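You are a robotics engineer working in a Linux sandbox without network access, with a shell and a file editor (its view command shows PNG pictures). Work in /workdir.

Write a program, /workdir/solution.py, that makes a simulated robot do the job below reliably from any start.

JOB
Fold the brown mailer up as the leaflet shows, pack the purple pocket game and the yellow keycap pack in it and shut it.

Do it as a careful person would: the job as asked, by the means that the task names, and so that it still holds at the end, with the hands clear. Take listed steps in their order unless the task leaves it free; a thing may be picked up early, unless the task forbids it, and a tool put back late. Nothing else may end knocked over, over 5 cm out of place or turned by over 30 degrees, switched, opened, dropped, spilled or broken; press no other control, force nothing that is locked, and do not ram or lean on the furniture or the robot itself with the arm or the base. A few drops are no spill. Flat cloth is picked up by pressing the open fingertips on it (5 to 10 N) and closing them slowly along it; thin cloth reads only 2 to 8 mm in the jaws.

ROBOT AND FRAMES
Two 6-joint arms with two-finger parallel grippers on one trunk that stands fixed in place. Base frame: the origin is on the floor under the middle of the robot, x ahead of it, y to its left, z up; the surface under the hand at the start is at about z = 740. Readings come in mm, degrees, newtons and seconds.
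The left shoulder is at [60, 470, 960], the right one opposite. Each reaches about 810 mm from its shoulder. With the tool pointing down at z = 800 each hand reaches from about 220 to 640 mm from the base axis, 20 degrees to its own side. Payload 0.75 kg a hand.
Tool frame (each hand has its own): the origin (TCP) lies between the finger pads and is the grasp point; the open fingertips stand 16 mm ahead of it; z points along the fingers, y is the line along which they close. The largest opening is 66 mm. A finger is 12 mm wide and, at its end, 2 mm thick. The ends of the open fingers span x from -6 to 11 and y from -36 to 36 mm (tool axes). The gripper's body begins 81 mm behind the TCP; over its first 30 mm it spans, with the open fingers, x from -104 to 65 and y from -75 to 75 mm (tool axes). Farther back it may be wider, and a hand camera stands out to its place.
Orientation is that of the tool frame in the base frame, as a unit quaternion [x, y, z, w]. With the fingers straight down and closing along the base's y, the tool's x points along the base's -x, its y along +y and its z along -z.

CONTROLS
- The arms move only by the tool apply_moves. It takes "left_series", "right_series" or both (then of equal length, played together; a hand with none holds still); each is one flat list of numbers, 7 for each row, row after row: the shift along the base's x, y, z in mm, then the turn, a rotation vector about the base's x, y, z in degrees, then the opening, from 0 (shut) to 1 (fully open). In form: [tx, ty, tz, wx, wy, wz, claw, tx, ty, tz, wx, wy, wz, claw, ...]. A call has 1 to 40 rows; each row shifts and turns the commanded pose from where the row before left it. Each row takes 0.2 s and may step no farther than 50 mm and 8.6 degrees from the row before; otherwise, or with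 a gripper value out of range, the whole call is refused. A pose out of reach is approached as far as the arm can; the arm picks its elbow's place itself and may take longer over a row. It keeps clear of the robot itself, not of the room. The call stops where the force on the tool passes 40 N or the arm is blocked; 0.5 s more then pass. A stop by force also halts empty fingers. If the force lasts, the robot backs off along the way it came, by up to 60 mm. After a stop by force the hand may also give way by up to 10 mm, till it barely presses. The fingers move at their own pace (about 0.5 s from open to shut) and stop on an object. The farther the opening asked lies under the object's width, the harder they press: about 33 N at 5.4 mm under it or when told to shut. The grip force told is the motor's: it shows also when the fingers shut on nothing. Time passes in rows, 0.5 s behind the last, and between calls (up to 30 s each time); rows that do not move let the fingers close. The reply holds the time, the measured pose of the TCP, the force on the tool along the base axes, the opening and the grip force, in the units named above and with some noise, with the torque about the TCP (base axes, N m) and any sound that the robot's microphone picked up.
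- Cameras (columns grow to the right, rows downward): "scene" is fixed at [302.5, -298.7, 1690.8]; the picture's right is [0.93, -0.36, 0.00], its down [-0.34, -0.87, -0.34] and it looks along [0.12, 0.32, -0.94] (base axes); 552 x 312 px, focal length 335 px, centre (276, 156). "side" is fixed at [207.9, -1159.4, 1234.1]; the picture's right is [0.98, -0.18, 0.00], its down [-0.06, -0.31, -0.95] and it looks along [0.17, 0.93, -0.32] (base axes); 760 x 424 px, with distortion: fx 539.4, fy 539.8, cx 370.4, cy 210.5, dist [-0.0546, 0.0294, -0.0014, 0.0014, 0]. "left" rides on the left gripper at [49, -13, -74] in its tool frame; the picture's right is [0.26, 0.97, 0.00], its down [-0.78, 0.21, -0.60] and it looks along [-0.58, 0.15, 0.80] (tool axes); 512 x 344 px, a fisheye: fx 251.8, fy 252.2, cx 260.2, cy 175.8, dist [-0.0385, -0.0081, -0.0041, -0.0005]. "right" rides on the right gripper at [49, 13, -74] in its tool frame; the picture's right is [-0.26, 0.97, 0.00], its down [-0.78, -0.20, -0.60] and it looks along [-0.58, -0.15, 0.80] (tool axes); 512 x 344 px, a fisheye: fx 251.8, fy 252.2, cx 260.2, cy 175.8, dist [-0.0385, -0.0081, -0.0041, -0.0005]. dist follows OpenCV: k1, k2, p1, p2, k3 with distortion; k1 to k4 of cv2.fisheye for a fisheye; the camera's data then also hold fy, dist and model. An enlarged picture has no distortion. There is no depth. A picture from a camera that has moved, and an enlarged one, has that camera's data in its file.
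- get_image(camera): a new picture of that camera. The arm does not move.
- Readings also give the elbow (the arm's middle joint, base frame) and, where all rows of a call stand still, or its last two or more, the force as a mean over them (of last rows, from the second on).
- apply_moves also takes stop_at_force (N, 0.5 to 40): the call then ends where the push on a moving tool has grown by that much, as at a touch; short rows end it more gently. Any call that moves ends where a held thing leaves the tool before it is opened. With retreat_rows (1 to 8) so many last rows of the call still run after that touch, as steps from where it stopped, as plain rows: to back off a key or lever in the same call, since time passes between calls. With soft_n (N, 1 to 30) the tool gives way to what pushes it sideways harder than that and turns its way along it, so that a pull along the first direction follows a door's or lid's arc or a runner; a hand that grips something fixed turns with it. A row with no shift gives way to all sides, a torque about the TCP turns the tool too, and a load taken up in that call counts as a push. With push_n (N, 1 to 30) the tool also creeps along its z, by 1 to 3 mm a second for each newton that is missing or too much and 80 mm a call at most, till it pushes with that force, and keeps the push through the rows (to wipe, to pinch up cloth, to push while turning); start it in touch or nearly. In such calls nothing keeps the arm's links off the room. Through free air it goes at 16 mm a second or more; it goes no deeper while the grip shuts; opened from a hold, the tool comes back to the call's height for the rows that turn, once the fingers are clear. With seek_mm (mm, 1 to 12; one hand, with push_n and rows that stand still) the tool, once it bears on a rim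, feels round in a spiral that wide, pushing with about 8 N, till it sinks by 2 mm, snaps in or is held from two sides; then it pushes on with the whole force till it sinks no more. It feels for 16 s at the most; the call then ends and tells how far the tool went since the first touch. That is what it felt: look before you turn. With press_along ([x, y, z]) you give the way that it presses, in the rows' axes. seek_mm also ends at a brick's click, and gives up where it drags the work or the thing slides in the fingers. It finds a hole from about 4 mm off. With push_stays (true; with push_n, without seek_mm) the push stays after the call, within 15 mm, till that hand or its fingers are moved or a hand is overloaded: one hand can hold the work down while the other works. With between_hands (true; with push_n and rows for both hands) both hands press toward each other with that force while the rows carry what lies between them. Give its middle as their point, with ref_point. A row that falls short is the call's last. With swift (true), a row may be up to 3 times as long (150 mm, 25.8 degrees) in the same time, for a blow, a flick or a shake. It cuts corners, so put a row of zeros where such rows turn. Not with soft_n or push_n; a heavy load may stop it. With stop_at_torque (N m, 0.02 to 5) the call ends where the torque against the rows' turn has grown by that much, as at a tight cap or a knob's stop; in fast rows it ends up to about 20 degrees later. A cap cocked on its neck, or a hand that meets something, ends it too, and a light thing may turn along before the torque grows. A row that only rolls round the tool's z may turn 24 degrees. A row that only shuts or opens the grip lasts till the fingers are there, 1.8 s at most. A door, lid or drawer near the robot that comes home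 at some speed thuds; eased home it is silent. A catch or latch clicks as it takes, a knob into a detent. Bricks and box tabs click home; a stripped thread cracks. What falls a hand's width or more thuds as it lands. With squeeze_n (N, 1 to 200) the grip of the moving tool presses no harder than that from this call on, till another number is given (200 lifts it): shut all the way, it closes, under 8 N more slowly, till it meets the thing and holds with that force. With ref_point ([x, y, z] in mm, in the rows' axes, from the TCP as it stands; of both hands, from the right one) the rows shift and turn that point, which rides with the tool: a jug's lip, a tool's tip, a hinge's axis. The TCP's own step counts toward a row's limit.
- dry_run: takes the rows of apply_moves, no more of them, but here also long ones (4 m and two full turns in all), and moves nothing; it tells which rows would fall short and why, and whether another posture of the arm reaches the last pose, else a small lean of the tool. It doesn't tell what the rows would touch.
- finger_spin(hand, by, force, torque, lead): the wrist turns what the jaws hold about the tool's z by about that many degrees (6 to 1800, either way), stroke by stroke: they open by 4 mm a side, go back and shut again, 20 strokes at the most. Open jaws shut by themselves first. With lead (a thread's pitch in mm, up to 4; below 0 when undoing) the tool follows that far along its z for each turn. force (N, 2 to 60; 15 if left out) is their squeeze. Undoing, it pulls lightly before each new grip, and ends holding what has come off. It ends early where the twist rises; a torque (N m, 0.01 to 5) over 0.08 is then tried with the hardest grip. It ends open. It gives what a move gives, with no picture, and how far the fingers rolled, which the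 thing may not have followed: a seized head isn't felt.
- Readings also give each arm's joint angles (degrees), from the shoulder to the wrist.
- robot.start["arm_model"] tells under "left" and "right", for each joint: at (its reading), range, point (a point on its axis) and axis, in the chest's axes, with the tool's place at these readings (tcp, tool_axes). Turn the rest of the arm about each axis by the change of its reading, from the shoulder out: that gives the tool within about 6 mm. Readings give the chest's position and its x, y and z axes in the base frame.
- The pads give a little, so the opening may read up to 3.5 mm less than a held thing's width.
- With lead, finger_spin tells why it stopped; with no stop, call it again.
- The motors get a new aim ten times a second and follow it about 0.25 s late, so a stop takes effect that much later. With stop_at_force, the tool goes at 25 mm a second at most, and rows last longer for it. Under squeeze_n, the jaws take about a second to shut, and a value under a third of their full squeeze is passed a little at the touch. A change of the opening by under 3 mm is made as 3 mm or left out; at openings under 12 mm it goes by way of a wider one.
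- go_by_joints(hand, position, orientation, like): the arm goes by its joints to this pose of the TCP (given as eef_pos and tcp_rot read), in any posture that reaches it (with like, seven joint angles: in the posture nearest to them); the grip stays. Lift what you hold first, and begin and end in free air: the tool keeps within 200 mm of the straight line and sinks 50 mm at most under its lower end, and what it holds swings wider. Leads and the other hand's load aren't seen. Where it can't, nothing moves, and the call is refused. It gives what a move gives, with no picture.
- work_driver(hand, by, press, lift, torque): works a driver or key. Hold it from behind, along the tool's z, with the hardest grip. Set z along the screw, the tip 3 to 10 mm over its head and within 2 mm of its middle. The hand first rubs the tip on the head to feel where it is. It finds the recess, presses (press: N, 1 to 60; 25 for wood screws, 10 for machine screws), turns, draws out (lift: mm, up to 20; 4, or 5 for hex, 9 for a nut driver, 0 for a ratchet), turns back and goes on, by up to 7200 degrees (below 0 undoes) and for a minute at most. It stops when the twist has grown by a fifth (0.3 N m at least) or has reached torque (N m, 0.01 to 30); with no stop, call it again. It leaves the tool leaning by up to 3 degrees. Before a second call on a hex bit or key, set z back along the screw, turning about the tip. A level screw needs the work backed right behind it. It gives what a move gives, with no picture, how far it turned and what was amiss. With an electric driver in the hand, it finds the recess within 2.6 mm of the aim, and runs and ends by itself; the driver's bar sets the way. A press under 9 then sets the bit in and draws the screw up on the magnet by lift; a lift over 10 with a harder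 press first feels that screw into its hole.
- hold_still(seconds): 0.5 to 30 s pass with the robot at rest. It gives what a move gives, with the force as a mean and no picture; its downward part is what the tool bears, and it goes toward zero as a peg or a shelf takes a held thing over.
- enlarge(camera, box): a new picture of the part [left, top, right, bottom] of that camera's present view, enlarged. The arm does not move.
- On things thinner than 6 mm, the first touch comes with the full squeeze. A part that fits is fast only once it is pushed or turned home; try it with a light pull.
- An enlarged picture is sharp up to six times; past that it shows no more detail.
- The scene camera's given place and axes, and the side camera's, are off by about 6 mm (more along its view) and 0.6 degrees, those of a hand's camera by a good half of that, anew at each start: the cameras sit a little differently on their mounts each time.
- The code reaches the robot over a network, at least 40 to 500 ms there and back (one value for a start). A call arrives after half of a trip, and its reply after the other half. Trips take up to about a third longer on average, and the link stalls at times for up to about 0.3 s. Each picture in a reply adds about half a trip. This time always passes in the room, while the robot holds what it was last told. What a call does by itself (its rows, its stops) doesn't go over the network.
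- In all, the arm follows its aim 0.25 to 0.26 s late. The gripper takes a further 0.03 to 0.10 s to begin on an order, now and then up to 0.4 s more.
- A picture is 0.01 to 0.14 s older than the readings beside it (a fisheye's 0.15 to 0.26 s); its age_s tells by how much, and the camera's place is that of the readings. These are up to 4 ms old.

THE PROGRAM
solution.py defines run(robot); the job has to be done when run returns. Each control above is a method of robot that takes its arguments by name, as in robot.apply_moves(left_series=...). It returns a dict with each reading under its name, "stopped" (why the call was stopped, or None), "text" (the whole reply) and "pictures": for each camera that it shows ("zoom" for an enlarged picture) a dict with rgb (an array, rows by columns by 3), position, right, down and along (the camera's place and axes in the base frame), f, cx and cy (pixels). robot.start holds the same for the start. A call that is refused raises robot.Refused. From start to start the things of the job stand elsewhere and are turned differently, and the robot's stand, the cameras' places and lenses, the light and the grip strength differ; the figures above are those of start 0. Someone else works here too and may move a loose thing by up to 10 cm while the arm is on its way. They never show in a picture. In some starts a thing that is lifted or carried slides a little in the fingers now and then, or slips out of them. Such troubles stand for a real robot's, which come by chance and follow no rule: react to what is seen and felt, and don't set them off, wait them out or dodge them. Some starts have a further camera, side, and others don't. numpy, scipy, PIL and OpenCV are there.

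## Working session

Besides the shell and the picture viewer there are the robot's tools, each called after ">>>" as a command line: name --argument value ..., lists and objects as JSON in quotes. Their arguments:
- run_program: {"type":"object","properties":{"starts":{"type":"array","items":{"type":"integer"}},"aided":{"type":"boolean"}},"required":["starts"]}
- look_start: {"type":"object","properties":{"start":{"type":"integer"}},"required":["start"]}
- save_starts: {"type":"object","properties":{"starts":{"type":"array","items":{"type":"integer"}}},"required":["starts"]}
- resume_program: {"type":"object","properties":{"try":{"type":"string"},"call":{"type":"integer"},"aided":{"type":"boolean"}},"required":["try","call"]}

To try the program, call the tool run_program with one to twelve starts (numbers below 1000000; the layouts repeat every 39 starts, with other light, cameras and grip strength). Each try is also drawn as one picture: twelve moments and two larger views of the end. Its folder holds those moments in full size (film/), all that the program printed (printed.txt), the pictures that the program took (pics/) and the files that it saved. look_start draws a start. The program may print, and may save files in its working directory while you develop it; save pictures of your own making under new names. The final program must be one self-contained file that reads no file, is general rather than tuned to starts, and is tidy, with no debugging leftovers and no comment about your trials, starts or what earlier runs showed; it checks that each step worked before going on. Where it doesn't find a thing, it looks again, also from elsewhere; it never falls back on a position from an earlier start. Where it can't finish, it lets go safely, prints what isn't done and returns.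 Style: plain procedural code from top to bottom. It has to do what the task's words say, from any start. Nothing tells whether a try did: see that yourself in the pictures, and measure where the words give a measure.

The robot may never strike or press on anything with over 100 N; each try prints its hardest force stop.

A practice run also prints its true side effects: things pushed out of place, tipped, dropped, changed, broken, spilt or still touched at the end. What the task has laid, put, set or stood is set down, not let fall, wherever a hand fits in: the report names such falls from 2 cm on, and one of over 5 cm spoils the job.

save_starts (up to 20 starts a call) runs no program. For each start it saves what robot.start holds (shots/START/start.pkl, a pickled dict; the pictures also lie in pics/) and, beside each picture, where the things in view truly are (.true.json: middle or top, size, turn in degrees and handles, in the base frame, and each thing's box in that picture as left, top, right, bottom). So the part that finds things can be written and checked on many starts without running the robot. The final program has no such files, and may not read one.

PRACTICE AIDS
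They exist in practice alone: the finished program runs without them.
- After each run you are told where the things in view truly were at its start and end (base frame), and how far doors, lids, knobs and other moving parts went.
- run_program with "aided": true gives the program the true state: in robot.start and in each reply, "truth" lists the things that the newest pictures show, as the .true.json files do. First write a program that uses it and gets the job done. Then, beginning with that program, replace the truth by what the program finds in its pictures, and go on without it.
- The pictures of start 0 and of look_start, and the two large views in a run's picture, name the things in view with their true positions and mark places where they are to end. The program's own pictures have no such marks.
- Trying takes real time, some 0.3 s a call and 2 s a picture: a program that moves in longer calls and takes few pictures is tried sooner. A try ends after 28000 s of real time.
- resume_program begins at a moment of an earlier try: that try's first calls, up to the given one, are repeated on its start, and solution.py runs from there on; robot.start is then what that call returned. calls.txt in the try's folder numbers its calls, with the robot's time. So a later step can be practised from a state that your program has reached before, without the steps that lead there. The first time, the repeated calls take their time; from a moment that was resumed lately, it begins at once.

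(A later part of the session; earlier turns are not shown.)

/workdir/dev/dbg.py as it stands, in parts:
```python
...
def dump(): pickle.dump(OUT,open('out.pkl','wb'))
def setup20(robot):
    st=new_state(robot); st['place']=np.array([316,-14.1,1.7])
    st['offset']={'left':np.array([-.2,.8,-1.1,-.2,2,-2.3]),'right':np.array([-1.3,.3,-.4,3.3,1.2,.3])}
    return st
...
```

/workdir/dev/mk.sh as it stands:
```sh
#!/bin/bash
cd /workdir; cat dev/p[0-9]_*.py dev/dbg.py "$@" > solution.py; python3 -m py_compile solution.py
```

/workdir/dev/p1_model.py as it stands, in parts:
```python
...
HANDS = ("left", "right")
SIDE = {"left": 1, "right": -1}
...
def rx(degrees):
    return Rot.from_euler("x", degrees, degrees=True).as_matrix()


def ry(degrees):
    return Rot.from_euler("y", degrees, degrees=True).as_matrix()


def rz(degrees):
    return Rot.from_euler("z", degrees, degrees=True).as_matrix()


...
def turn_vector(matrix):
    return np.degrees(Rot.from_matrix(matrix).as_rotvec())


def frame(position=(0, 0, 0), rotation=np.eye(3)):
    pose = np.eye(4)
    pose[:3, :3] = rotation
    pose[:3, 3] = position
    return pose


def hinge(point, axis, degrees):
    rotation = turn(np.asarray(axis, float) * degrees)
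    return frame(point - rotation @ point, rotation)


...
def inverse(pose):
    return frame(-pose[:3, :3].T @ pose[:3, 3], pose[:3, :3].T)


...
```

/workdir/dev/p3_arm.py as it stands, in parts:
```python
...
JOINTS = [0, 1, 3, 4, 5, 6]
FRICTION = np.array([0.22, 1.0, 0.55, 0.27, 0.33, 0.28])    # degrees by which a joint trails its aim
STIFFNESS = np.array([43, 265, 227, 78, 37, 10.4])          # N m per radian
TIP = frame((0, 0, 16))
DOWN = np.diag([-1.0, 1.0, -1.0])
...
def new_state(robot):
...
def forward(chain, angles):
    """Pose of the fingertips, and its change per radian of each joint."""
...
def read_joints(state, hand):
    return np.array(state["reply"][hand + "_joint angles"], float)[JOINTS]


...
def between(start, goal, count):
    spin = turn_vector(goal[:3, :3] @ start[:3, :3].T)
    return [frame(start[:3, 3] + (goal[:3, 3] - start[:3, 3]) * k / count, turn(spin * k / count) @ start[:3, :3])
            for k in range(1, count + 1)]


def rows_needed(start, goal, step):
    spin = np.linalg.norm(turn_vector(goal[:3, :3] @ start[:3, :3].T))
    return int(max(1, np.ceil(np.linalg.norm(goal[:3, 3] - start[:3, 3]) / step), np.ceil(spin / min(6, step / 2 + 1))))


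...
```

View /workdir/dev/m.png

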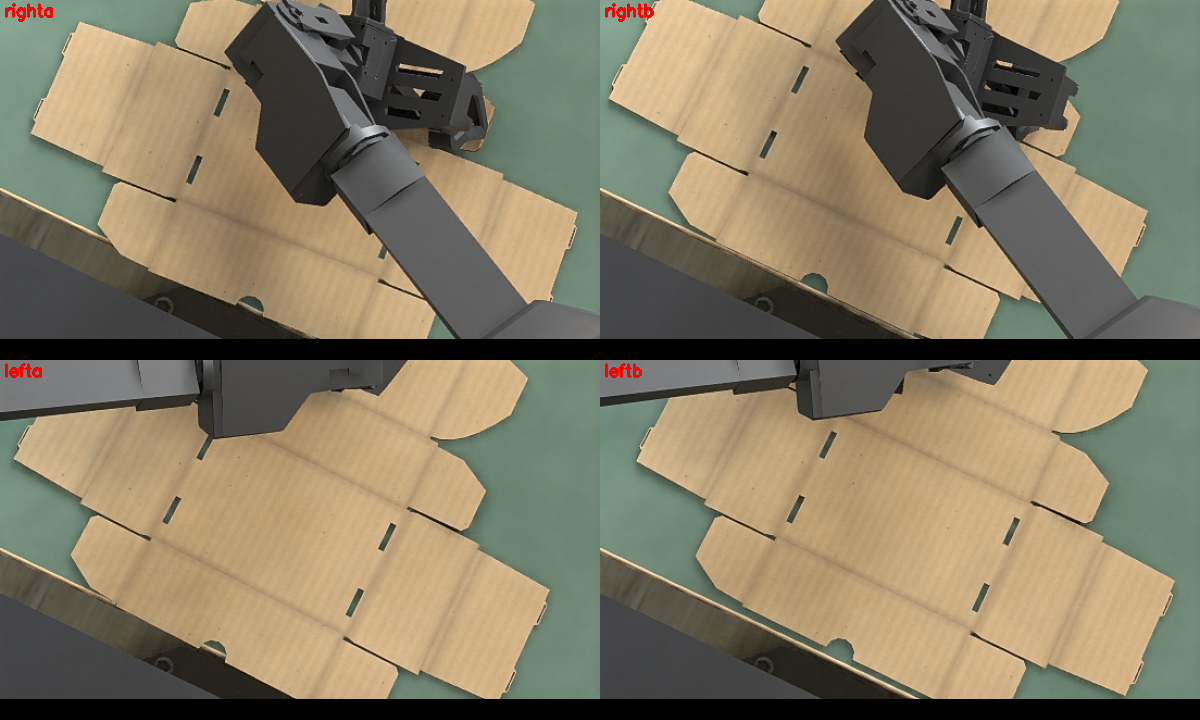

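```bash
cd /workdir; cat dev/e4.py dev/cal4.py dev/cal6.py; sed -n 1,60p dev/lib0.py
```

```text
def run(robot):
    b=Bot(robot); out={'start':robot.start,'d':[]}
    rng=np.random.default_rng(int(robot.start['left_eef_pos'][0]))
    X={h:np.array([310,s*150,830,0,0,0.]) for h,s in(('left',1),('right',-1))}
    lo=np.array([230,110,790,0,-20,-60]); hi=np.array([400,260,900,45,25,60])
    for i in range(90):
        T={}
        for h,s in(('left',1),('right',-1)):
            x=X[h].copy(); x[1]*=s
            if i>0:
                sc=[1,0.3,0.1,0.04,0.04,0.1][i%6]
                x=np.clip(x+rng.normal(size=6)*sc*(hi-lo)*0.4,lo,hi)
            x[1]*=s; X[h]=x
            T[h]=(x[:3].copy(),rx(-s*x[3])*ry(x[4])*rz(x[5])*DOWN,0)
        b.go(step=[30,10,5][i%3],**T)
        b.last.pop('truth',None)
        out['d'].append((b.last,dict(b.cmd)))
        if 'short' in b.last['text'] or 'reach' in b.last['text']: print(i,b.last['text'][-300:])
    pickle.dump(out,open('out.pkl','wb'))
import sys,pickle
src=open('/workdir/dev/cal3.py').read().split('for d in sys.argv[1:]:\n    am,res')[0]; exec(src)
def plot(xs,ys,xl,yl,w=270,h=200):
    im=np.full((h,w,3),255,np.uint8); cv2.line(im,(w//2,0),(w//2,h),(200,200,200)); cv2.line(im,(0,h//2),(w,h//2),(200,200,200)); cv2.rectangle(im,(0,0),(w-1,h-1),(0,0,0))
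    for x,y in zip(xs,ys): cv2.circle(im,(int(np.clip(x/xl,-1,1)*(w/2-2)+w/2),int(h/2-np.clip(y/yl,-1,1)*(h/2-2))),2,(200,0,0),-1)
    return im
R=[]; DATA={}
for d in sys.argv[1:]:
    o=pickle.load(open(d+'/out.pkl','rb')); am=o['start']['arm_model']
    for h in HANDS:
        Q=[];C=[];G=[]
        for l,cmd in o['d']:
            q=np.array(l[h+'_joint angles']); tool=frame(l[h+'_eef_pos'],Rot.from_quat(l[h+'_tcp_rot']).as_matrix())
            q=ik(am[h],tool,q); qc=ik(am[h],frame(cmd[h][0],cmd[h][1].as_matrix()),q)
            Q.append(q[J]);C.append(qc[J]);G.append(grav(*fk(am[h],q)))
        Q,C,G=map(np.array,(Q,C,G)); DATA[d,h]=(Q,C,G)
        R.append(np.hstack([plot(C[1:,j]-Q[:-1,j],Q[1:,j]-C[1:,j],6,2) for j in range(6)]))
cv2.imwrite('/workdir/dev/m.png',np.vstack(R)); pickle.dump(DATA,open('/workdir/dev/fr.pkl','wb'))
import pickle,numpy as np
from scipy.optimize import minimize
DATA=pickle.load(open('/workdir/dev/fr.pkl','rb'))
def sim(Q,C,f,creep):
    e=0;err=[]
    for i in range(1,len(Q)):
        dc=C[i]-C[i-1]; dq=Q[i]-Q[i-1]
        ep=np.clip(e+dc,-f,f)*(1-creep); dqp=e+dc-ep
        err.append(dq-dqp)
        en=np.clip(e+dc-dq,-f,f)
        e=ep if abs(e+dc)>f+0.15 else 0.5*(ep+en)
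    return np.array(err)
for (d,h),(Q,C,G) in DATA.items():
    s=''
    for j in range(6):
        best=min((np.mean(np.abs(sim(Q[:,j],C[:,j],f,c))),f,c) for f in np.arange(0,1.8,.05) for c in (0,.1,.2))
        s+=' | f %.2f c %.1f err %.2f (raw %.2f)'%(best[1],best[2],best[0],np.mean(np.abs(np.diff(Q[:,j]-C[:,j]))))
    print(h[0],s)
import numpy as np, pickle, cv2
from scipy.spatial.transform import Rotation as Rot
DOWN=Rot.from_quat([0,1,0,0])
class Bot:
    def __init__(s,robot):
        s.r=robot; s.last=robot.start; s.cmd={}; s.grip={}
        for h in('left','right'):
            s.cmd[h]=s.pose(h); s.grip[h]=min(1,s.last[h+'_width']/66)
    def pose(s,h):
        return np.array(s.last[h+'_eef_pos'],float),Rot.from_quat(s.last[h+'_tcp_rot'])
    def rows(s,h,p,R,g,n):
        p0,R0=s.cmd[h]
        dp=(np.array(p,float)-p0)/n; dr=np.degrees((R*R0.inv()).as_rotvec())/n
        return [list(dp)+list(dr)+[g]]*n
    def go(s,step=30,n=None,**k):
        T={h:k.pop(h) for h in('left','right') if h in k}
        if n is None:
            n=1
            for h,(p,R,g) in T.items():
                p0,R0=s.cmd[h]
                n=max(n,int(np.ceil(np.linalg.norm(p-p0)/step)),int(np.ceil(np.degrees((R*R0.inv()).magnitude())/7)))
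        a={h+'_series':[float(x) for r in s.rows(h,p,R,g,n) for x in r] for h,(p,R,g) in T.items()}
        s.last=s.r.apply_moves(**a,**k)
        for h,(p,R,g) in T.items(): s.cmd[h]=(np.array(p,float),R); s.grip[h]=g
        if s.last['stopped']: print('STOP',s.last['stopped'])
        return s.last
    def show(s,h,tag=''):
        p,R=s.pose(h); c,C=s.cmd[h]
        print(tag,h,'cmd',c.round(1),'err',(p-c).round(1),np.degrees((R*C.inv()).as_rotvec()).round(1),'F',s.last[h+'_force'],'w',s.last[h+'_width'])
def proj(c,P):
    d=np.asarray(P,float)-c['position']; return np.array([d@c['right']/(d@c['along'])*c['f']+c['cx'],d@c['down']/(d@c['along'])*c['f']+c['cy']])
def rz(a): return Rot.from_euler('z',a,degrees=True)
def rx(a): return Rot.from_euler('x',a,degrees=True)
def ry(a): return Rot.from_euler('y',a,degrees=True)
TIP=np.array([0,0,16.])
def tdict(r): return {t['name'].replace('brown mailer ','') :t for t in r['truth']} if isinstance(r['truth'],list) else {t['name'].replace('brown mailer ','') :t for t in r['truth']['things']}
def angs(r):
    T=tdict(r); m=T.get('brown mailer',{})
    return str(m.get('centre'))+str(m.get('yaw'))+' t'+str(m.get('tilt'))+' '+' '.join(''.join(w[0] for w in n.split())+':%d'%t['now'] for n,t in sorted(T.items()) if 'now' in t and abs(t['now'])>0.6)
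def zoomat(robot,cam,P,half):
    c=robot.start['pictures'][cam]; u=proj(c,P); d=np.linalg.norm(np.array(P)-c['position']); H,W=c['rgb'].shape[:2]
    w=half*c['f']/d; h=w*H/W
    u=np.clip(u,[w,h],[W-w,H-h])
    return robot.enlarge(camera=cam,box=[int(u[0]-w),int(u[1]-h),int(u[0]+w),int(u[1]+h)])
def tippath(b,stop=None,**H):
    a={}
    for h,pts in H.items():
        rows=[]; p0,R0=b.cmd[h]
        for (t,R,g) in pts:
            p=np.array(t,float)-R.apply(TIP)
            rows+=list(p-p0)+list(np.degrees((R*R0.inv()).as_rotvec()))+[g]; p0,R0=p,R
        a[h+'_series']=[float(x) for x in rows]; b.cmd[h]=(p0,R0)
    b.last=b.r.apply_moves(**a)
    if b.last['stopped']: print('STOP',b.last['stopped'])
def tipgo(b,step=30,**H):
    kw={k:H.pop(k) for k in list(H) if k not in('left','right')}
    return b.go(step=step,**{h:(np.array(t,float)-R.apply(TIP),R,g) for h,(t,R,g) in H.items()},**kw)
def tip(b,h):
    p,R=b.pose(h); return p+R.apply(TIP)
```

```bash
cd /workdir; cat > dev/plt.py <<'E'
import numpy as np,cv2
COL=[(200,0,0),(0,140,0),(0,0,220),(0,150,200),(200,0,200),(0,0,0)]
def ts(series,lim,title='',w=440,h=150):
    im=np.full((h,w,3),255,np.uint8); cv2.line(im,(0,h//2),(w,h//2),(200,200,200)); cv2.rectangle(im,(0,0),(w-1,h-1),(0,0,0))
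    for s,c in zip(series,COL):
        s=np.asarray(s,float); P=np.c_[np.linspace(2,w-3,len(s)),h/2-np.clip(s/lim,-1,1)*(h/2-2)]
        cv2.polylines(im,[np.round(P*8).astype(np.int32)],False,c,1,cv2.LINE_AA,3)
    cv2.putText(im,'%s +-%g'%(title,lim),(4,12),0,0.4,(0,0,0),1); return im
def xy(xs,ys,xl,yl,title='',w=220,h=150):
    im=np.full((h,w,3),255,np.uint8); cv2.line(im,(w//2,0),(w//2,h),(200,200,200)); cv2.line(im,(0,h//2),(w,h//2),(200,200,200)); cv2.rectangle(im,(0,0),(w-1,h-1),(0,0,0))
    for x,y in zip(xs,ys): cv2.circle(im,(int(np.clip(x/xl,-1,1)*(w/2-2)+w/2),int(h/2-np.clip(y/yl,-1,1)*(h/2-2))),1,(200,0,0),-1)
    cv2.putText(im,'%s %g/%g'%(title,xl,yl),(4,12),0,0.4,(0,0,0),1); return im
def save(rows): cv2.imwrite('/workdir/dev/m.png',np.vstack([np.hstack(r) for r in rows]))
E
cat > dev/t.py <<'E'
import pickle,sys; sys.path.insert(0,'/workdir/dev')
exec(open('/workdir/dev/p1_model.py').read()+open('/workdir/dev/p3_arm.py').read()); from plt import *
rows=[]
for d in ('008_start20','008_start10'):
  o=pickle.load(open('/workdir/runs/%s/out.pkl'%d,'rb'))
  class R: start=o['start']
  st=new_state(R)
  for h in HANDS:
    E=[];A=[];Tq=[];Eq=[]
    for l,c in o['d']:
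        tool=frame(l[h+'_eef_pos'],Rot.from_quat(l[h+'_tcp_rot']).as_matrix()); cm=frame(c[h][0],c[h][1].as_matrix())
        q=np.array(l[h+'_joint angles'])[JOINTS]; J=forward(st['chain'][h],q)[1].copy()
        J[:3]+=np.cross(J[3:].T,-16*tool[:3,2]).T
        e=np.r_[cm[:3,3]-tool[:3,3],np.radians(turn_vector(cm[:3,:3]@tool[:3,:3].T))]
        E.append(e[:3]); A.append(np.degrees(e[3:])); Eq.append(np.degrees(np.linalg.solve(J,e)))
        Tq.append(np.degrees(-J.T@np.r_[np.array(l[h+'_force'])/1000,l[h+'_wrist_torque']]/STIFFNESS))
    E,A,Tq,Eq=map(np.array,(E,A,Tq,Eq))
    rows.append([ts(E.T,20,d+h+' cmd-meas mm',660),ts(A.T,4,'deg',660)])
    if d=='008_start20': rows.append([xy(Eq[:,j],Tq[:,j],2.5,2.5,'j%d'%j) for j in range(6)])
save(rows)
E
python3 dev/t.py
```

```text
(no output)
```

View /workdir/dev/m.png

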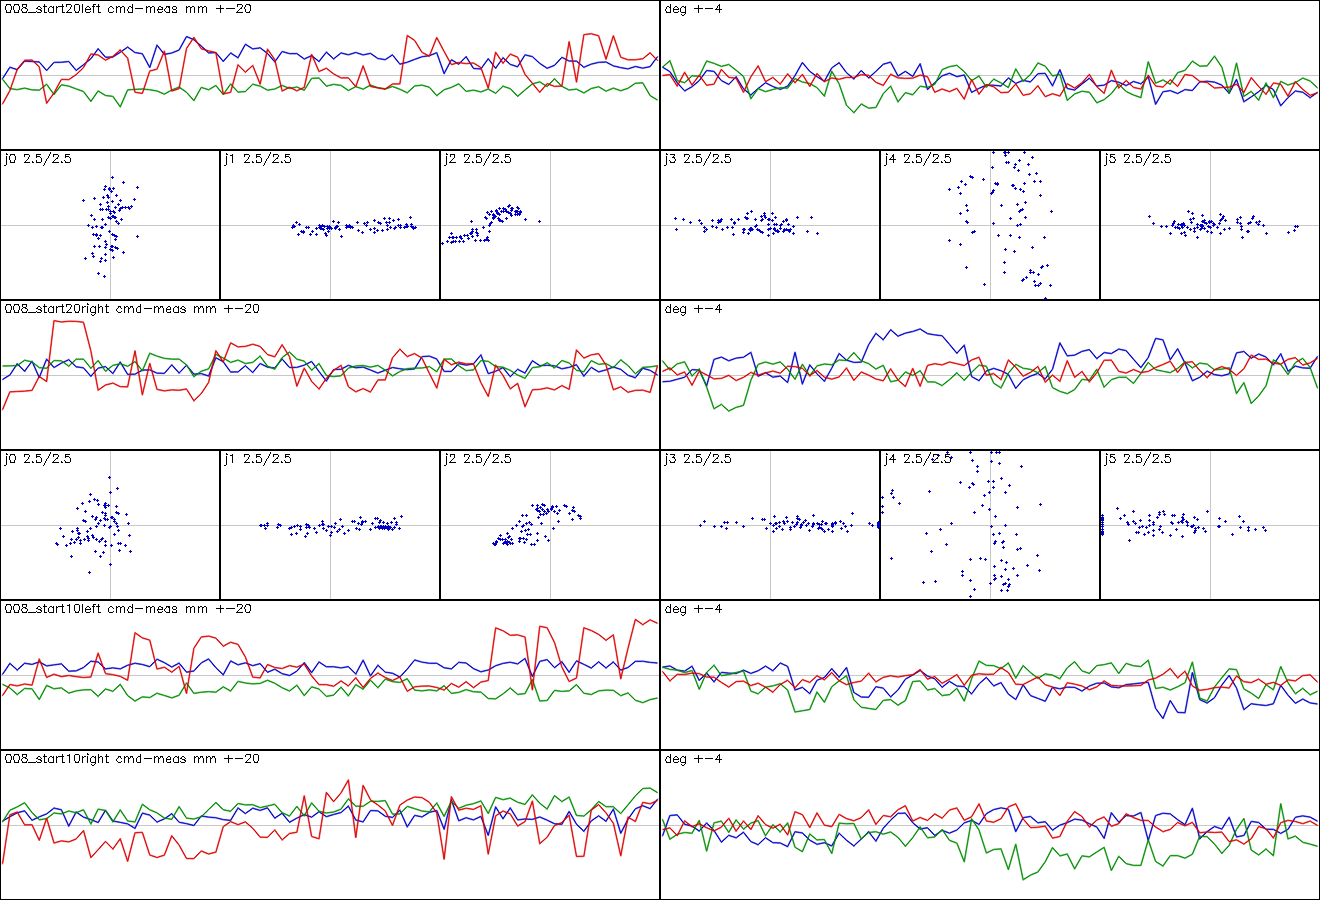

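```bash
cd /workdir; cat > dev/e7.py <<'E'
def run(robot):
    st=setup20(robot); s=robot.start; rng=np.random.default_rng(1)
    cmd={h:frame(s[h+'_eef_pos'],Rot.from_quat(s[h+'_tcp_rot']).as_matrix()) for h in HANDS}
    log=[]
    def go(T,step,tag,still=0):
        n=max(rows_needed(cmd[h],T[h],step) for h in T); ser={}
        for h in T:
            d=np.r_[T[h][:3,3]-cmd[h][:3,3],turn_vector(T[h][:3,:3]@cmd[h][:3,:3].T)]/n
            ser[h+'_series']=[*map(float,d),0]*n+[0]*7*still; cmd[h]=T[h]
        r=robot.apply_moves(**ser); r.pop('truth',None); r.pop('pictures',None); log.append((tag,r,dict(cmd)))
        return r
    def pose(h,x,y,z,a=0,b=0,c=0): return frame((x,SIDE[h]*y,z),rx(-SIDE[h]*a)@ry(b)@rz(SIDE[h]*c)@DOWN)
    for i in range(16):
        x=rng.uniform([230,130,800,-10,-20,-60],[400,260,900,45,25,60])
        go({h:pose(h,*x) for h in HANDS},30,'x')
        go({h:pose(h,300,200,880) for h in HANDS},30,'pre')
        r=go({h:pose(h,320,150,800) for h in HANDS},10,'A',2)
        print(i,*[(np.round(r[h+'_eef_pos']-cmd[h][:3,3],1),turn_vector(Rot.from_quat(r[h+'_tcp_rot']).as_matrix()@cmd[h][:3,:3].T).round(1)) for h in HANDS][0],*[(np.round(r[h+'_eef_pos']-cmd[h][:3,3],1),turn_vector(Rot.from_quat(r[h+'_tcp_rot']).as_matrix()@cmd[h][:3,:3].T).round(1)) for h in HANDS][1])
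    print(r['text'])
    pickle.dump({'start':s,'log':log},open('out.pkl','wb'))
E
dev/mk.sh dev/e7.py
```

```text
(no output)
```

>>> run_program --starts '[20]'

```text
start 20: the program ran to its end; ended at 112 s after 48 calls; force stops 0; side effects: none; picture: runs/014_start20/film.png
truly, at the start (base frame, mm): brown mailer middle [316.0, -14.0, 741.0], turned -88.0 degrees; purple pocket game middle [437.0, 232.0, 748.0], turned 35.0 degrees; brown mailer inside top [320.0, -14.0, 743.0], turned -88.0 degrees; yellow keycap pack middle [402.0, -379.0, 748.0], turned -41.0 degrees; brown mailer left outer wall middle [313.0, 98.0, 741.0], turned to -0.0 degrees (shut 90.0, open 0.0); brown mailer left wall top middle [312.0, 130.0, 741.0], turned to 0.0 degrees (shut 90.0, open 0.0); brown mailer left inner wall middle [311.0, 161.0, 741.0], turned to 0.0 degrees (shut 90.0, open 0.0); brown mailer left back ear middle [392.0, 91.0, 741.0], turned to 0.0 degrees (shut 90.0, open 0.0); brown mailer right inner wall middle [321.0, -189.0, 741.0], turned to 0.0 degrees (shut 90.0, open 0.0); brown mailer left front ear middle [233.0, 86.0, 741.0], turned to -0.0 degrees (shut 90.0, open 0.0); brown mailer right wall top middle [320.0, -158.0, 741.0], turned to 0.0 degrees (shut 90.0, open 0.0); brown mailer right back ear middle [399.0, -115.0, 741.0], turned to 0.0 degrees (shut 90.0, open 0.0); brown mailer back wall middle [397.0, -12.0, 741.0], turned to -0.0 degrees (shut 90.0, open 0.0); brown mailer left lid wing middle [474.0, 83.0, 741.0], turned to 0.0 degrees (shut 90.0, open 0.0); brown mailer right outer wall middle [319.0, -126.0, 741.0], turned to -0.0 degrees (shut 90.0, open 0.0); brown mailer right lid wing middle [480.0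, -102.0, 741.0], turned to 0.0 degrees (shut 90.0, open 0.0)
truly, at the end (base frame, mm): brown mailer middle [316.0, -14.0, 741.0], turned -88.0 degrees; purple pocket game middle [437.0, 232.0, 748.0], turned 35.0 degrees; brown mailer inside top [320.0, -14.0, 743.0], turned -88.0 degrees; yellow keycap pack middle [402.0, -379.0, 748.0], turned -41.0 degrees; brown mailer left inner wall middle [311.0, 161.0, 741.0], turned to 0.0 degrees (shut 90.0, open 0.0); brown mailer right wall top middle [320.0, -158.0, 741.0], turned to 0.0 degrees (shut 90.0, open 0.0); brown mailer left wall top middle [312.0, 130.0, 741.0], turned to 0.0 degrees (shut 90.0, open 0.0); brown mailer right inner wall middle [321.0, -189.0, 741.0], turned to 0.0 degrees (shut 90.0, open 0.0); brown mailer right outer wall middle [319.0, -126.0, 741.0], turned to -0.0 degrees (shut 90.0, open 0.0); brown mailer left outer wall middle [313.0, 98.0, 741.0], turned to -0.0 degrees (shut 90.0, open 0.0); brown mailer right front ear middle [239.0, -119.0, 741.0], turned to -0.0 degrees (shut 90.0, open 0.0); brown mailer right back ear middle [399.0, -115.0, 741.0], turned to 0.0 degrees (shut 90.0, open 0.0); brown mailer left back ear middle [392.0, 91.0, 741.0], turned to 0.0 degrees (shut 90.0, open 0.0); brown mailer left front ear middle [233.0, 86.0, 741.0], turned to -0.0 degrees (shut 90.0, open 0.0); brown mailer front wall middle [235.0, -17.0, 741.0], turned to 0.0 degrees (shut 90.0, open 0.0); brown mailer back wall middle [397.0, -12.0, 741.0], turned to -0.0 degrees (shut 90.0, open 0.0)
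truly, parts that move: brown mailer left outer wall turns from 90 (shut) to 0 (open) degrees: -0 at the start, -0 to -0 on the way, -0 at the end; brown mailer left wall top turns from 90 (shut) to 0 (open) degrees: 0 at the start, 0 to 0 on the way, 0 at the end; brown mailer left inner wall turns from 90 (shut) to 0 (open) degrees: 0 at the start, 0 to 0 on the way, 0 at the end; brown mailer left back ear turns from 90 (shut) to 0 (open) degrees: 0 at the start, 0 to 0 on the way, 0 at the end; brown mailer right inner wall turns from 90 (shut) to 0 (open) degrees: 0 at the start, 0 to 0 on the way, 0 at the end; brown mailer left front ear turns from 90 (shut) to 0 (open) degrees: -0 at the start, -0 to -0 on the way, -0 at the end; brown mailer right wall top turns from 90 (shut) to 0 (open) degrees: 0 at the start, 0 to 0 on the way, 0 at the end; brown mailer right back ear turns from 90 (shut) to 0 (open) degrees: 0 at the start, 0 to 0 on the way, 0 at the end
0 [-3.6  7.   4.9] [-0.3 -0.3  0.1] [-3.1 -5.4  3.7] [ 0.  -0.3  0.1]
1 [-3.8  7.   4.3] [-0.2  0.1  0.2] [-4.1 -4.4  3.1] [ 0.  -0.2  0.1]
2 [-2.9  6.9  4.9] [-0.1 -0.3 -0.1] [-4.1 -5.3  3.8] [-0.2 -0.3  0.1]
3 [-3.2  6.   4.9] [-0.2 -0.1 -0.1] [-3.3 -5.1  4.2] [ 0.  -0.3 -0.1]
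4 [-3.6  6.7  5.1] [-0.2 -0.2  0. ] [-2.5 -5.7  3.7] [-0.2 -0.3  0. ]
5 [-3.2  6.2  6.3] [-0.2 -0.2  0. ] [-2.9 -5.7  4.4] [-0.3 -0.1 -0.1]
6 [-2.9  6.8  4.9] [-0.1 -0.3  0. ] [-2.9 -5.5  5.4] [-0.2 -0.5 -0.1]
7 [-3.6  6.2  5.5] [-0.2 -0.1 -0.2] [-3.3 -5.1  4.2] [-0.3 -0.5 -0.2]
8 [-2.7  5.   4.3] [-0.3 -0.2  0. ] [-2.3 -4.8  4.8] [-0.2 -0.1 -0.3]
9 [-3.3  4.8  5.5] [-0.2 -0.2  0.1] [-3.  -3.8  3.6] [-0.2 -0.3 -0.3]
10 [-4.2  5.8  5.1] [-0.3  0.   0.1] [-2.5 -4.5  4.1] [-0.1 -0.3  0. ]
11 [-2.9  5.4  4.5] [-0.3 -0.3  0.1] [-3.6 -5.2  3.2] [-0.3 -0.5 -0.1]
12 [-1.4  4.4  5.2] [-0.2 -0.2 -0.1] [-2.3 -5.6  4.1] [-0.2 -0.5  0.1]
13 [-2.5  5.1  5. ] [-0.2 -0.2 -0.1] [-2.7 -5.3  3.9] [-0.2 -0.2 -0.1]
14 [-1.8  5.8  4.9] [-0.2 -0.1 -0.2] [-2.5 -4.6  4.3] [-0.2 -0.5 -0.2]
15 [-2.8  7.1  5.6] [-0.1 -0.3 -0.3] [-2.1 -5.8  5. ] [ 0.  -0.3 -0.1]
clock: 112.0
left_eef_pos: [317.2, 157.1, 805.6]
left_tcp_rot: [0.003, 1.0, -0.001, 0.003]
left_force: [-2.1, 5.4, 1.8]
left_mean force: [-3.78, 4.86, 2.2]
left_wrist_torque: [0.14, 0.12, -0.05]
left_width: 0.0
left_grasp_force: 17.5
left_joint angles: [50.7, 25.2, 0.0, 106.9, -0.2, 47.7, 50.6]
left_elbow: [175.0, 330.1, 1206.0]
right_eef_pos: [317.9, -155.8, 805.0]
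right_tcp_rot: [0.001, 1.0, 0.0, 0.003]
right_force: [-3.8, -3.7, 1.8]
right_mean force: [-3.56, -5.36, 2.48]
right_wrist_torque: [-0.19, 0.13, 0.01]
right_width: 0.0
right_grasp_force: 17.7
right_joint angles: [50.7, 25.5, 0.0, 106.4, -0.3, 47.9, 51.0]
right_elbow: [175.9, -328.0, 1205.0]
left joints allow a turn about the tool's z of: [220.0, -120.0]
right joints allow a turn about the tool's z of: [120.0, -220.0]
chest position: [0.2, -0.0, 960.0]
chest axes: [[1.0, 0.0, 0.0], [0.0, 1.0, 0.0], [0.0, 0.0, 1.0]]
```

```bash
cd /workdir
cat > dev/arm1.py <<'E'
import pickle,sys; sys.path.insert(0,'/workdir/dev')
exec(open('/workdir/dev/p1_model.py').read()+open('/workdir/dev/p3_arm.py').read()); from plt import *
np.set_printoptions(suppress=True,linewidth=200,precision=2)
def ikx(ch,goal,q):
    for _ in range(12):
        pose,J=forward(ch,q); m=np.r_[goal[:3,3]-pose[:3,3],cv2.Rodrigues(goal[:3,:3]@pose[:3,:3].T)[0][:,0]]
        w=np.array([1,1,1,200,200,200.]); S=J*w[:,None]; d=np.degrees(np.linalg.solve(S.T@S+1e-2*np.eye(6),S.T@(m*w))); q=q+d*min(1,20/(abs(d).max()+1e-9))
        if abs(d).max()<1e-3: break
    return q
def gbasis(ch,q):
    # torque of gravity on each joint per unit mass at: elbow, wrist centre, and tip + first moments of the hand
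    pose,pts,ax=np.eye(4),[],[]
    for point,axis,a in zip(ch['points'],ch['axes'],q-ch['at']):
        pts.append(pose[:3,:3]@point+pose[:3,3]); ax.append(pose[:3,:3]@axis); pose=pose@hinge(point,axis,a)
    T=pose@ch['tip']; g=np.array([0,0,-9.81]); B=np.zeros((6,5))
    for j in range(6):
        if j<2: B[j,0]=ax[j]@np.cross(pts[2]-pts[j],g)/1000
        if j<3: B[j,1]=ax[j]@np.cross(pts[4]-pts[j],g)/1000
        for k in range(3): B[j,2+k]=ax[j]@np.cross(T[:3,k]*.1,g)
    return B
if __name__=='__main__':
  D=[]
  for d in ('008_start20','008_start10'):
    o=pickle.load(open('/workdir/runs/%s/out.pkl'%d,'rb'))
    class R: start=o['start']
    st=new_state(R)
    for h in HANDS:
        ch=st['chain'][h]; s=o['start']; c0=frame(s[h+'_eef_pos'],Rot.from_quat(s[h+'_tcp_rot']).as_matrix())@TIP
        qc=ikx(ch,c0,read_joints(st,h)); play=qc.copy(); X=[]
        for l,c in o['d']:
            c1=frame(c[h][0],c[h][1].as_matrix())@TIP
            for p in between(c0@inverse(TIP),c1@inverse(TIP),6):
                qc=ikx(ch,p@TIP,qc); play=np.clip(play,qc-FRICTION,qc+FRICTION)
            c0=c1; q=np.array(l[h+'_joint angles'])[JOINTS]
            qm=ikx(ch,frame(l[h+'_eef_pos'],Rot.from_quat(l[h+'_tcp_rot']).as_matrix())@TIP,q)
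            X.append((qc-qm,(qc-play)/FRICTION,gbasis(ch,q),np.degrees(np.linalg.inv(forward(ch,q)[1]))*[1,1,1,.0175,.0175,.0175],q,qm-q))
        D.append((d,h,[np.array(x) for x in zip(*X)]))
  rows=[]
  for d,h,(E,S,G,Ji,Q,dq) in D:
    n=len(E); A=np.zeros((n,6,6+5+6))
    for j in range(6): A[:,j,j]=S[:,j]
    A[:,:,6:11]=-np.degrees(G/STIFFNESS[None,:,None]); A[:,:,11:]=Ji
    ok=np.abs(Q[:,4])>20
    x=np.linalg.lstsq(A[ok].reshape(-1,17),E[ok].ravel(),rcond=None)[0]; r=E-A@x
    print(d,h,ok.sum(),'f',x[:6],'g',x[6:11],'delta',x[11:],'rms',r[ok].std(0),'dq',dq.std(0))
    rows.append([ts(r.T[:3],1.5,'res j0-2',440),ts(r.T[3:],1.5,'res j3-5',440),ts([Q[:,3],Q[:,4]],120,'q3 q4',440)])
  save(rows)
E
python3 dev/arm1.py
```

```text
008_start20 left 85 f [0.17 1.05 0.45 0.21 0.25 0.24] g [ 1.77  0.42  0.03 -0.15  0.85] delta [ 2.89 -1.04 -7.85  0.76  0.38 -0.28] rms [0.22 0.23 0.26 0.49 0.57 0.36] dq [0.04 0.05 0.06 0.1  0.07 0.12]
008_start20 right 73 f [0.24 1.11 0.44 0.36 0.23 0.2 ] g [ 1.05  0.66  0.09  0.   -0.49] delta [ 0.55  0.77 -5.36  0.19  0.53  0.23] rms [0.23 0.2  0.3  0.69 0.43 0.81] dq [0.04 0.05 0.05 0.16 0.08 0.17]
008_start10 left 79 f [0.16 1.03 0.47 0.16 0.27 0.23] g [ 0.88  0.46  0.44  0.24 -0.01] delta [ 2.84 -3.48 -2.18 -0.5  -0.47 -0.76] rms [0.24 0.23 0.28 0.41 0.3  0.52] dq [0.05 0.04 0.06 0.15 0.08 0.16]
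008_start10 right 86 f [0.2  0.99 0.47 0.25 0.34 0.42] g [ 0.17  0.63 -0.07  0.05 -0.26] delta [-0.34  2.95 -5.23 -0.64  0.05 -0.11] rms [0.24 0.34 0.34 0.77 0.57 0.76] dq [0.04 0.05 0.05 0.2  0.08 0.22]
```

View /workdir/dev/m.png

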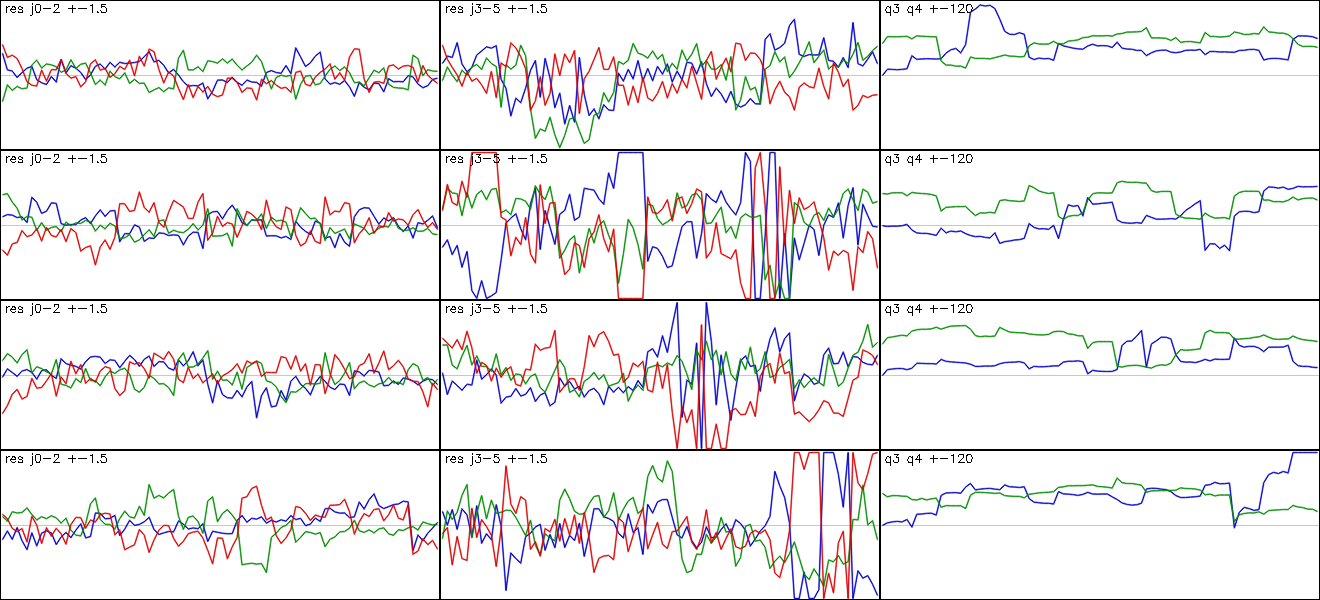

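```bash
cd /workdir; cat > dev/t.py <<'E'
src=open('/workdir/dev/arm1.py').read().split('  rows=[]')[0]; exec(src)
rows=[]
for d,h,(E,S,G,Ji,Q,dq) in D:
    ok=np.abs(Q[:,4])>20
    r=E-S*np.array([.2,1.04,.46,.24,.27,.25])
    rows.append([xy(Q[ok,j]-np.median(Q[ok,j]),r[ok,j],[20,30,40,80,50,120][j],2.5,'j%d'%j) for j in range(6)])
pickle.dump(D,open('/workdir/dev/D.pkl','wb'))
save(rows)
E
python3 dev/t.py
```

```text
(no output)
```

View /workdir/dev/m.png

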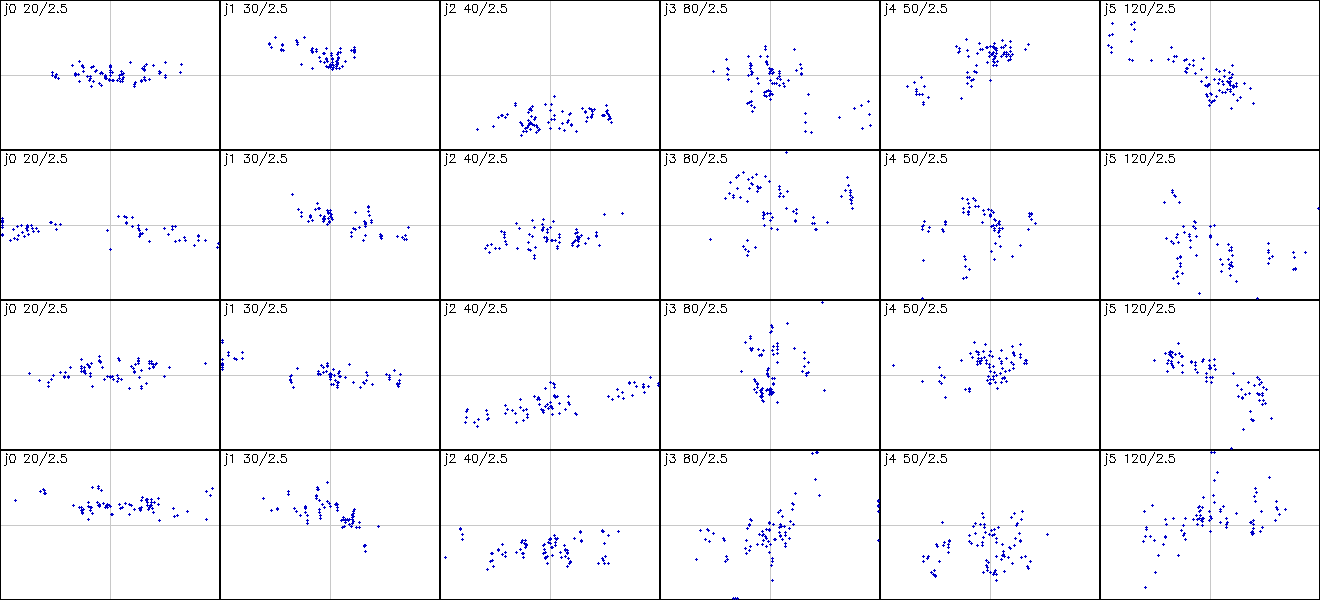

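```bash
cd /workdir; cat > dev/arm2.py <<'E'
src=open('/workdir/dev/arm1.py').read().split("if __name__")[0]; exec(src)
rows=[]
for d in ('008_start20','008_start10'):
    o=pickle.load(open('/workdir/runs/%s/out.pkl'%d,'rb'))
    class R: start=o['start']
    st=new_state(R)
    for hi,h in enumerate(HANDS):
        ch=st['chain'][h]; E,S,G,Ji,Q,dq=pickle.load(open('/workdir/dev/D.pkl','rb'))[2*(d=='008_start10')+hi][2]
        n=len(E); A=np.zeros((n,6,6+5+6+6)); Y=np.zeros((n,6))
        for i,(l,c) in enumerate(o['d']):
            q=Q[i]+dq[i]; T,J=forward(ch,q); tool=T@inverse(TIP); J=J.copy(); J[:3]+=np.cross(J[3:].T,-16*tool[:3,2]).T
            J=J*np.pi/180; J[3:]*=180/np.pi; J[3:]*=3   # mm per deg; rot weight 3mm/deg
            Y[i]=J@E[i]
            A[i,:,:6]=J*S[i]; A[i,:,6:11]=J@(-np.degrees(G[i]/STIFFNESS[:,None])); A[i,:3,11:14]=np.eye(3); A[i,3:,14:17]=3*tool[:3,:3]; A[i,:,17:]=J
        for name,cols in (('base',list(range(6))+list(range(11,17))),('+g',list(range(17))),('+off',list(range(6))+list(range(11,23))),('all',list(range(23)))):
            x=np.zeros(23); x[cols]=np.linalg.lstsq(A[:,:,cols].reshape(-1,len(cols)),Y.ravel(),rcond=None)[0]; r=Y-A@x
            print(d[-2:],h[0],name.ljust(4),'rms',r.std(0), *(('f',x[:6],'g',x[6:11],'d',x[11:17],'off',x[17:]) if name=='all' else ()))
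        rows.append([ts(r.T[:3],8,'res mm',660),ts(r.T[3:]/3,2,'res deg',660)])
save(rows)
E
python3 dev/arm2.py
```

```text
20 l base rms [1.26 0.84 1.78 0.94 1.25 0.96]
20 l +g   rms [0.98 0.6  0.89 0.49 0.5  0.51]
20 l +off rms [0.99 0.65 1.3  0.52 0.59 0.58]
20 l all  rms [0.84 0.61 0.9  0.49 0.51 0.53] f [0.17 1.   0.4  0.18 0.16 0.23] g [ 1.17  1.   -0.04  0.04  0.36] d [ -0.05   1.77  -6.67  -0.93   0.72 106.47] off [  0.12   0.83  -0.52   0.2   -0.01 106.54]
20 r base rms [0.88 1.03 2.14 1.32 1.78 1.  ]
20 r +g   rms [0.8  0.72 0.91 0.52 0.64 0.6 ]
20 r +off rms [0.77 0.82 1.17 0.73 0.65 0.62]
20 r all  rms [0.74 0.64 0.91 0.51 0.61 0.59] f [0.17 1.05 0.38 0.17 0.21 0.2 ] g [ 0.89  0.8  -0.02 -0.04  0.28] d [ -1.25   0.66  -8.44   0.74   1.1  200.24] off [  -0.16   -0.3     0.1     0.01    0.15 -200.3 ]
10 l base rms [0.99 1.1  3.28 1.25 1.64 0.79]
10 l +g   rms [0.7  0.81 1.16 0.59 0.56 0.52]
10 l +off rms [0.76 0.77 1.25 0.74 0.76 0.52]
10 l all  rms [0.69 0.76 1.14 0.58 0.53 0.56] f [0.17 1.01 0.42 0.15 0.23 0.17] g [ 0.77  0.35  0.05 -0.06  0.07] d [  0.46  -2.02  -6.03  -0.58   0.67 183.46] off [ -0.02  -0.7    0.1    0.09   0.04 183.5 ]
10 r base rms [0.78 1.09 2.64 1.2  1.21 1.1 ]
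10 r +g   rms [0.77 0.81 0.97 0.62 0.54 0.62]
10 r +off rms [1.18 0.91 1.34 0.85 0.74 0.6 ]
10 r all  rms [0.75 0.78 0.97 0.57 0.54 0.63] f [0.17 0.95 0.37 0.16 0.23 0.22] g [ 1.31  0.92 -0.03  0.01  0.31] d [  -1.72    2.23   -9.11    0.82    0.67 -289.09] off [ -0.08   0.18   0.05   0.03   0.07 289.16]
```

```bash
cd /workdir; cat > dev/t.py <<'E'
src=open('/workdir/dev/arm2.py').read().split("        for name,cols")[0]+"        ALL.append((A,Y))\n"; ALL=[]; exec(src)
from scipy.optimize import least_squares
def res(p):
    out=[]
    for k,(A,Y) in enumerate(ALL):
        g=np.array([p[6],1,p[7],0,p[8]]); B=np.concatenate([(A[:,:,6:11]@g)[...,None],A[:,:,11:17]],-1).reshape(-1,7); y=(Y-A[:,:,:6]@p[:6]).ravel()
        x=np.linalg.lstsq(B,y,rcond=None)[0]; out.append(y-B@x); X[k]=x
    return np.concatenate(out)
X={}; s=least_squares(res,[.17,1,.4,.17,.2,.2,1.2,0,.3]); print(s.x,res(s.x).reshape(-1,6).std(0)); print(X)
E
python3 dev/t.py
```

```text
[0.17 1.   0.38 0.17 0.2  0.21 1.27 0.   0.34] [0.86 0.76 1.03 0.57 0.57 0.57]
{0: array([ 0.83,  1.19, -0.67, -8.58, -0.96,  0.82, -0.09]), 1: array([ 0.78, -1.06, -0.35, -6.97,  0.55,  1.04,  0.02]), 2: array([ 0.71, -0.54, -1.13, -5.07, -0.61,  0.74, -0.06]), 3: array([ 0.87, -1.23,  1.63, -9.69,  1.04,  0.71,  0.12])}
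```

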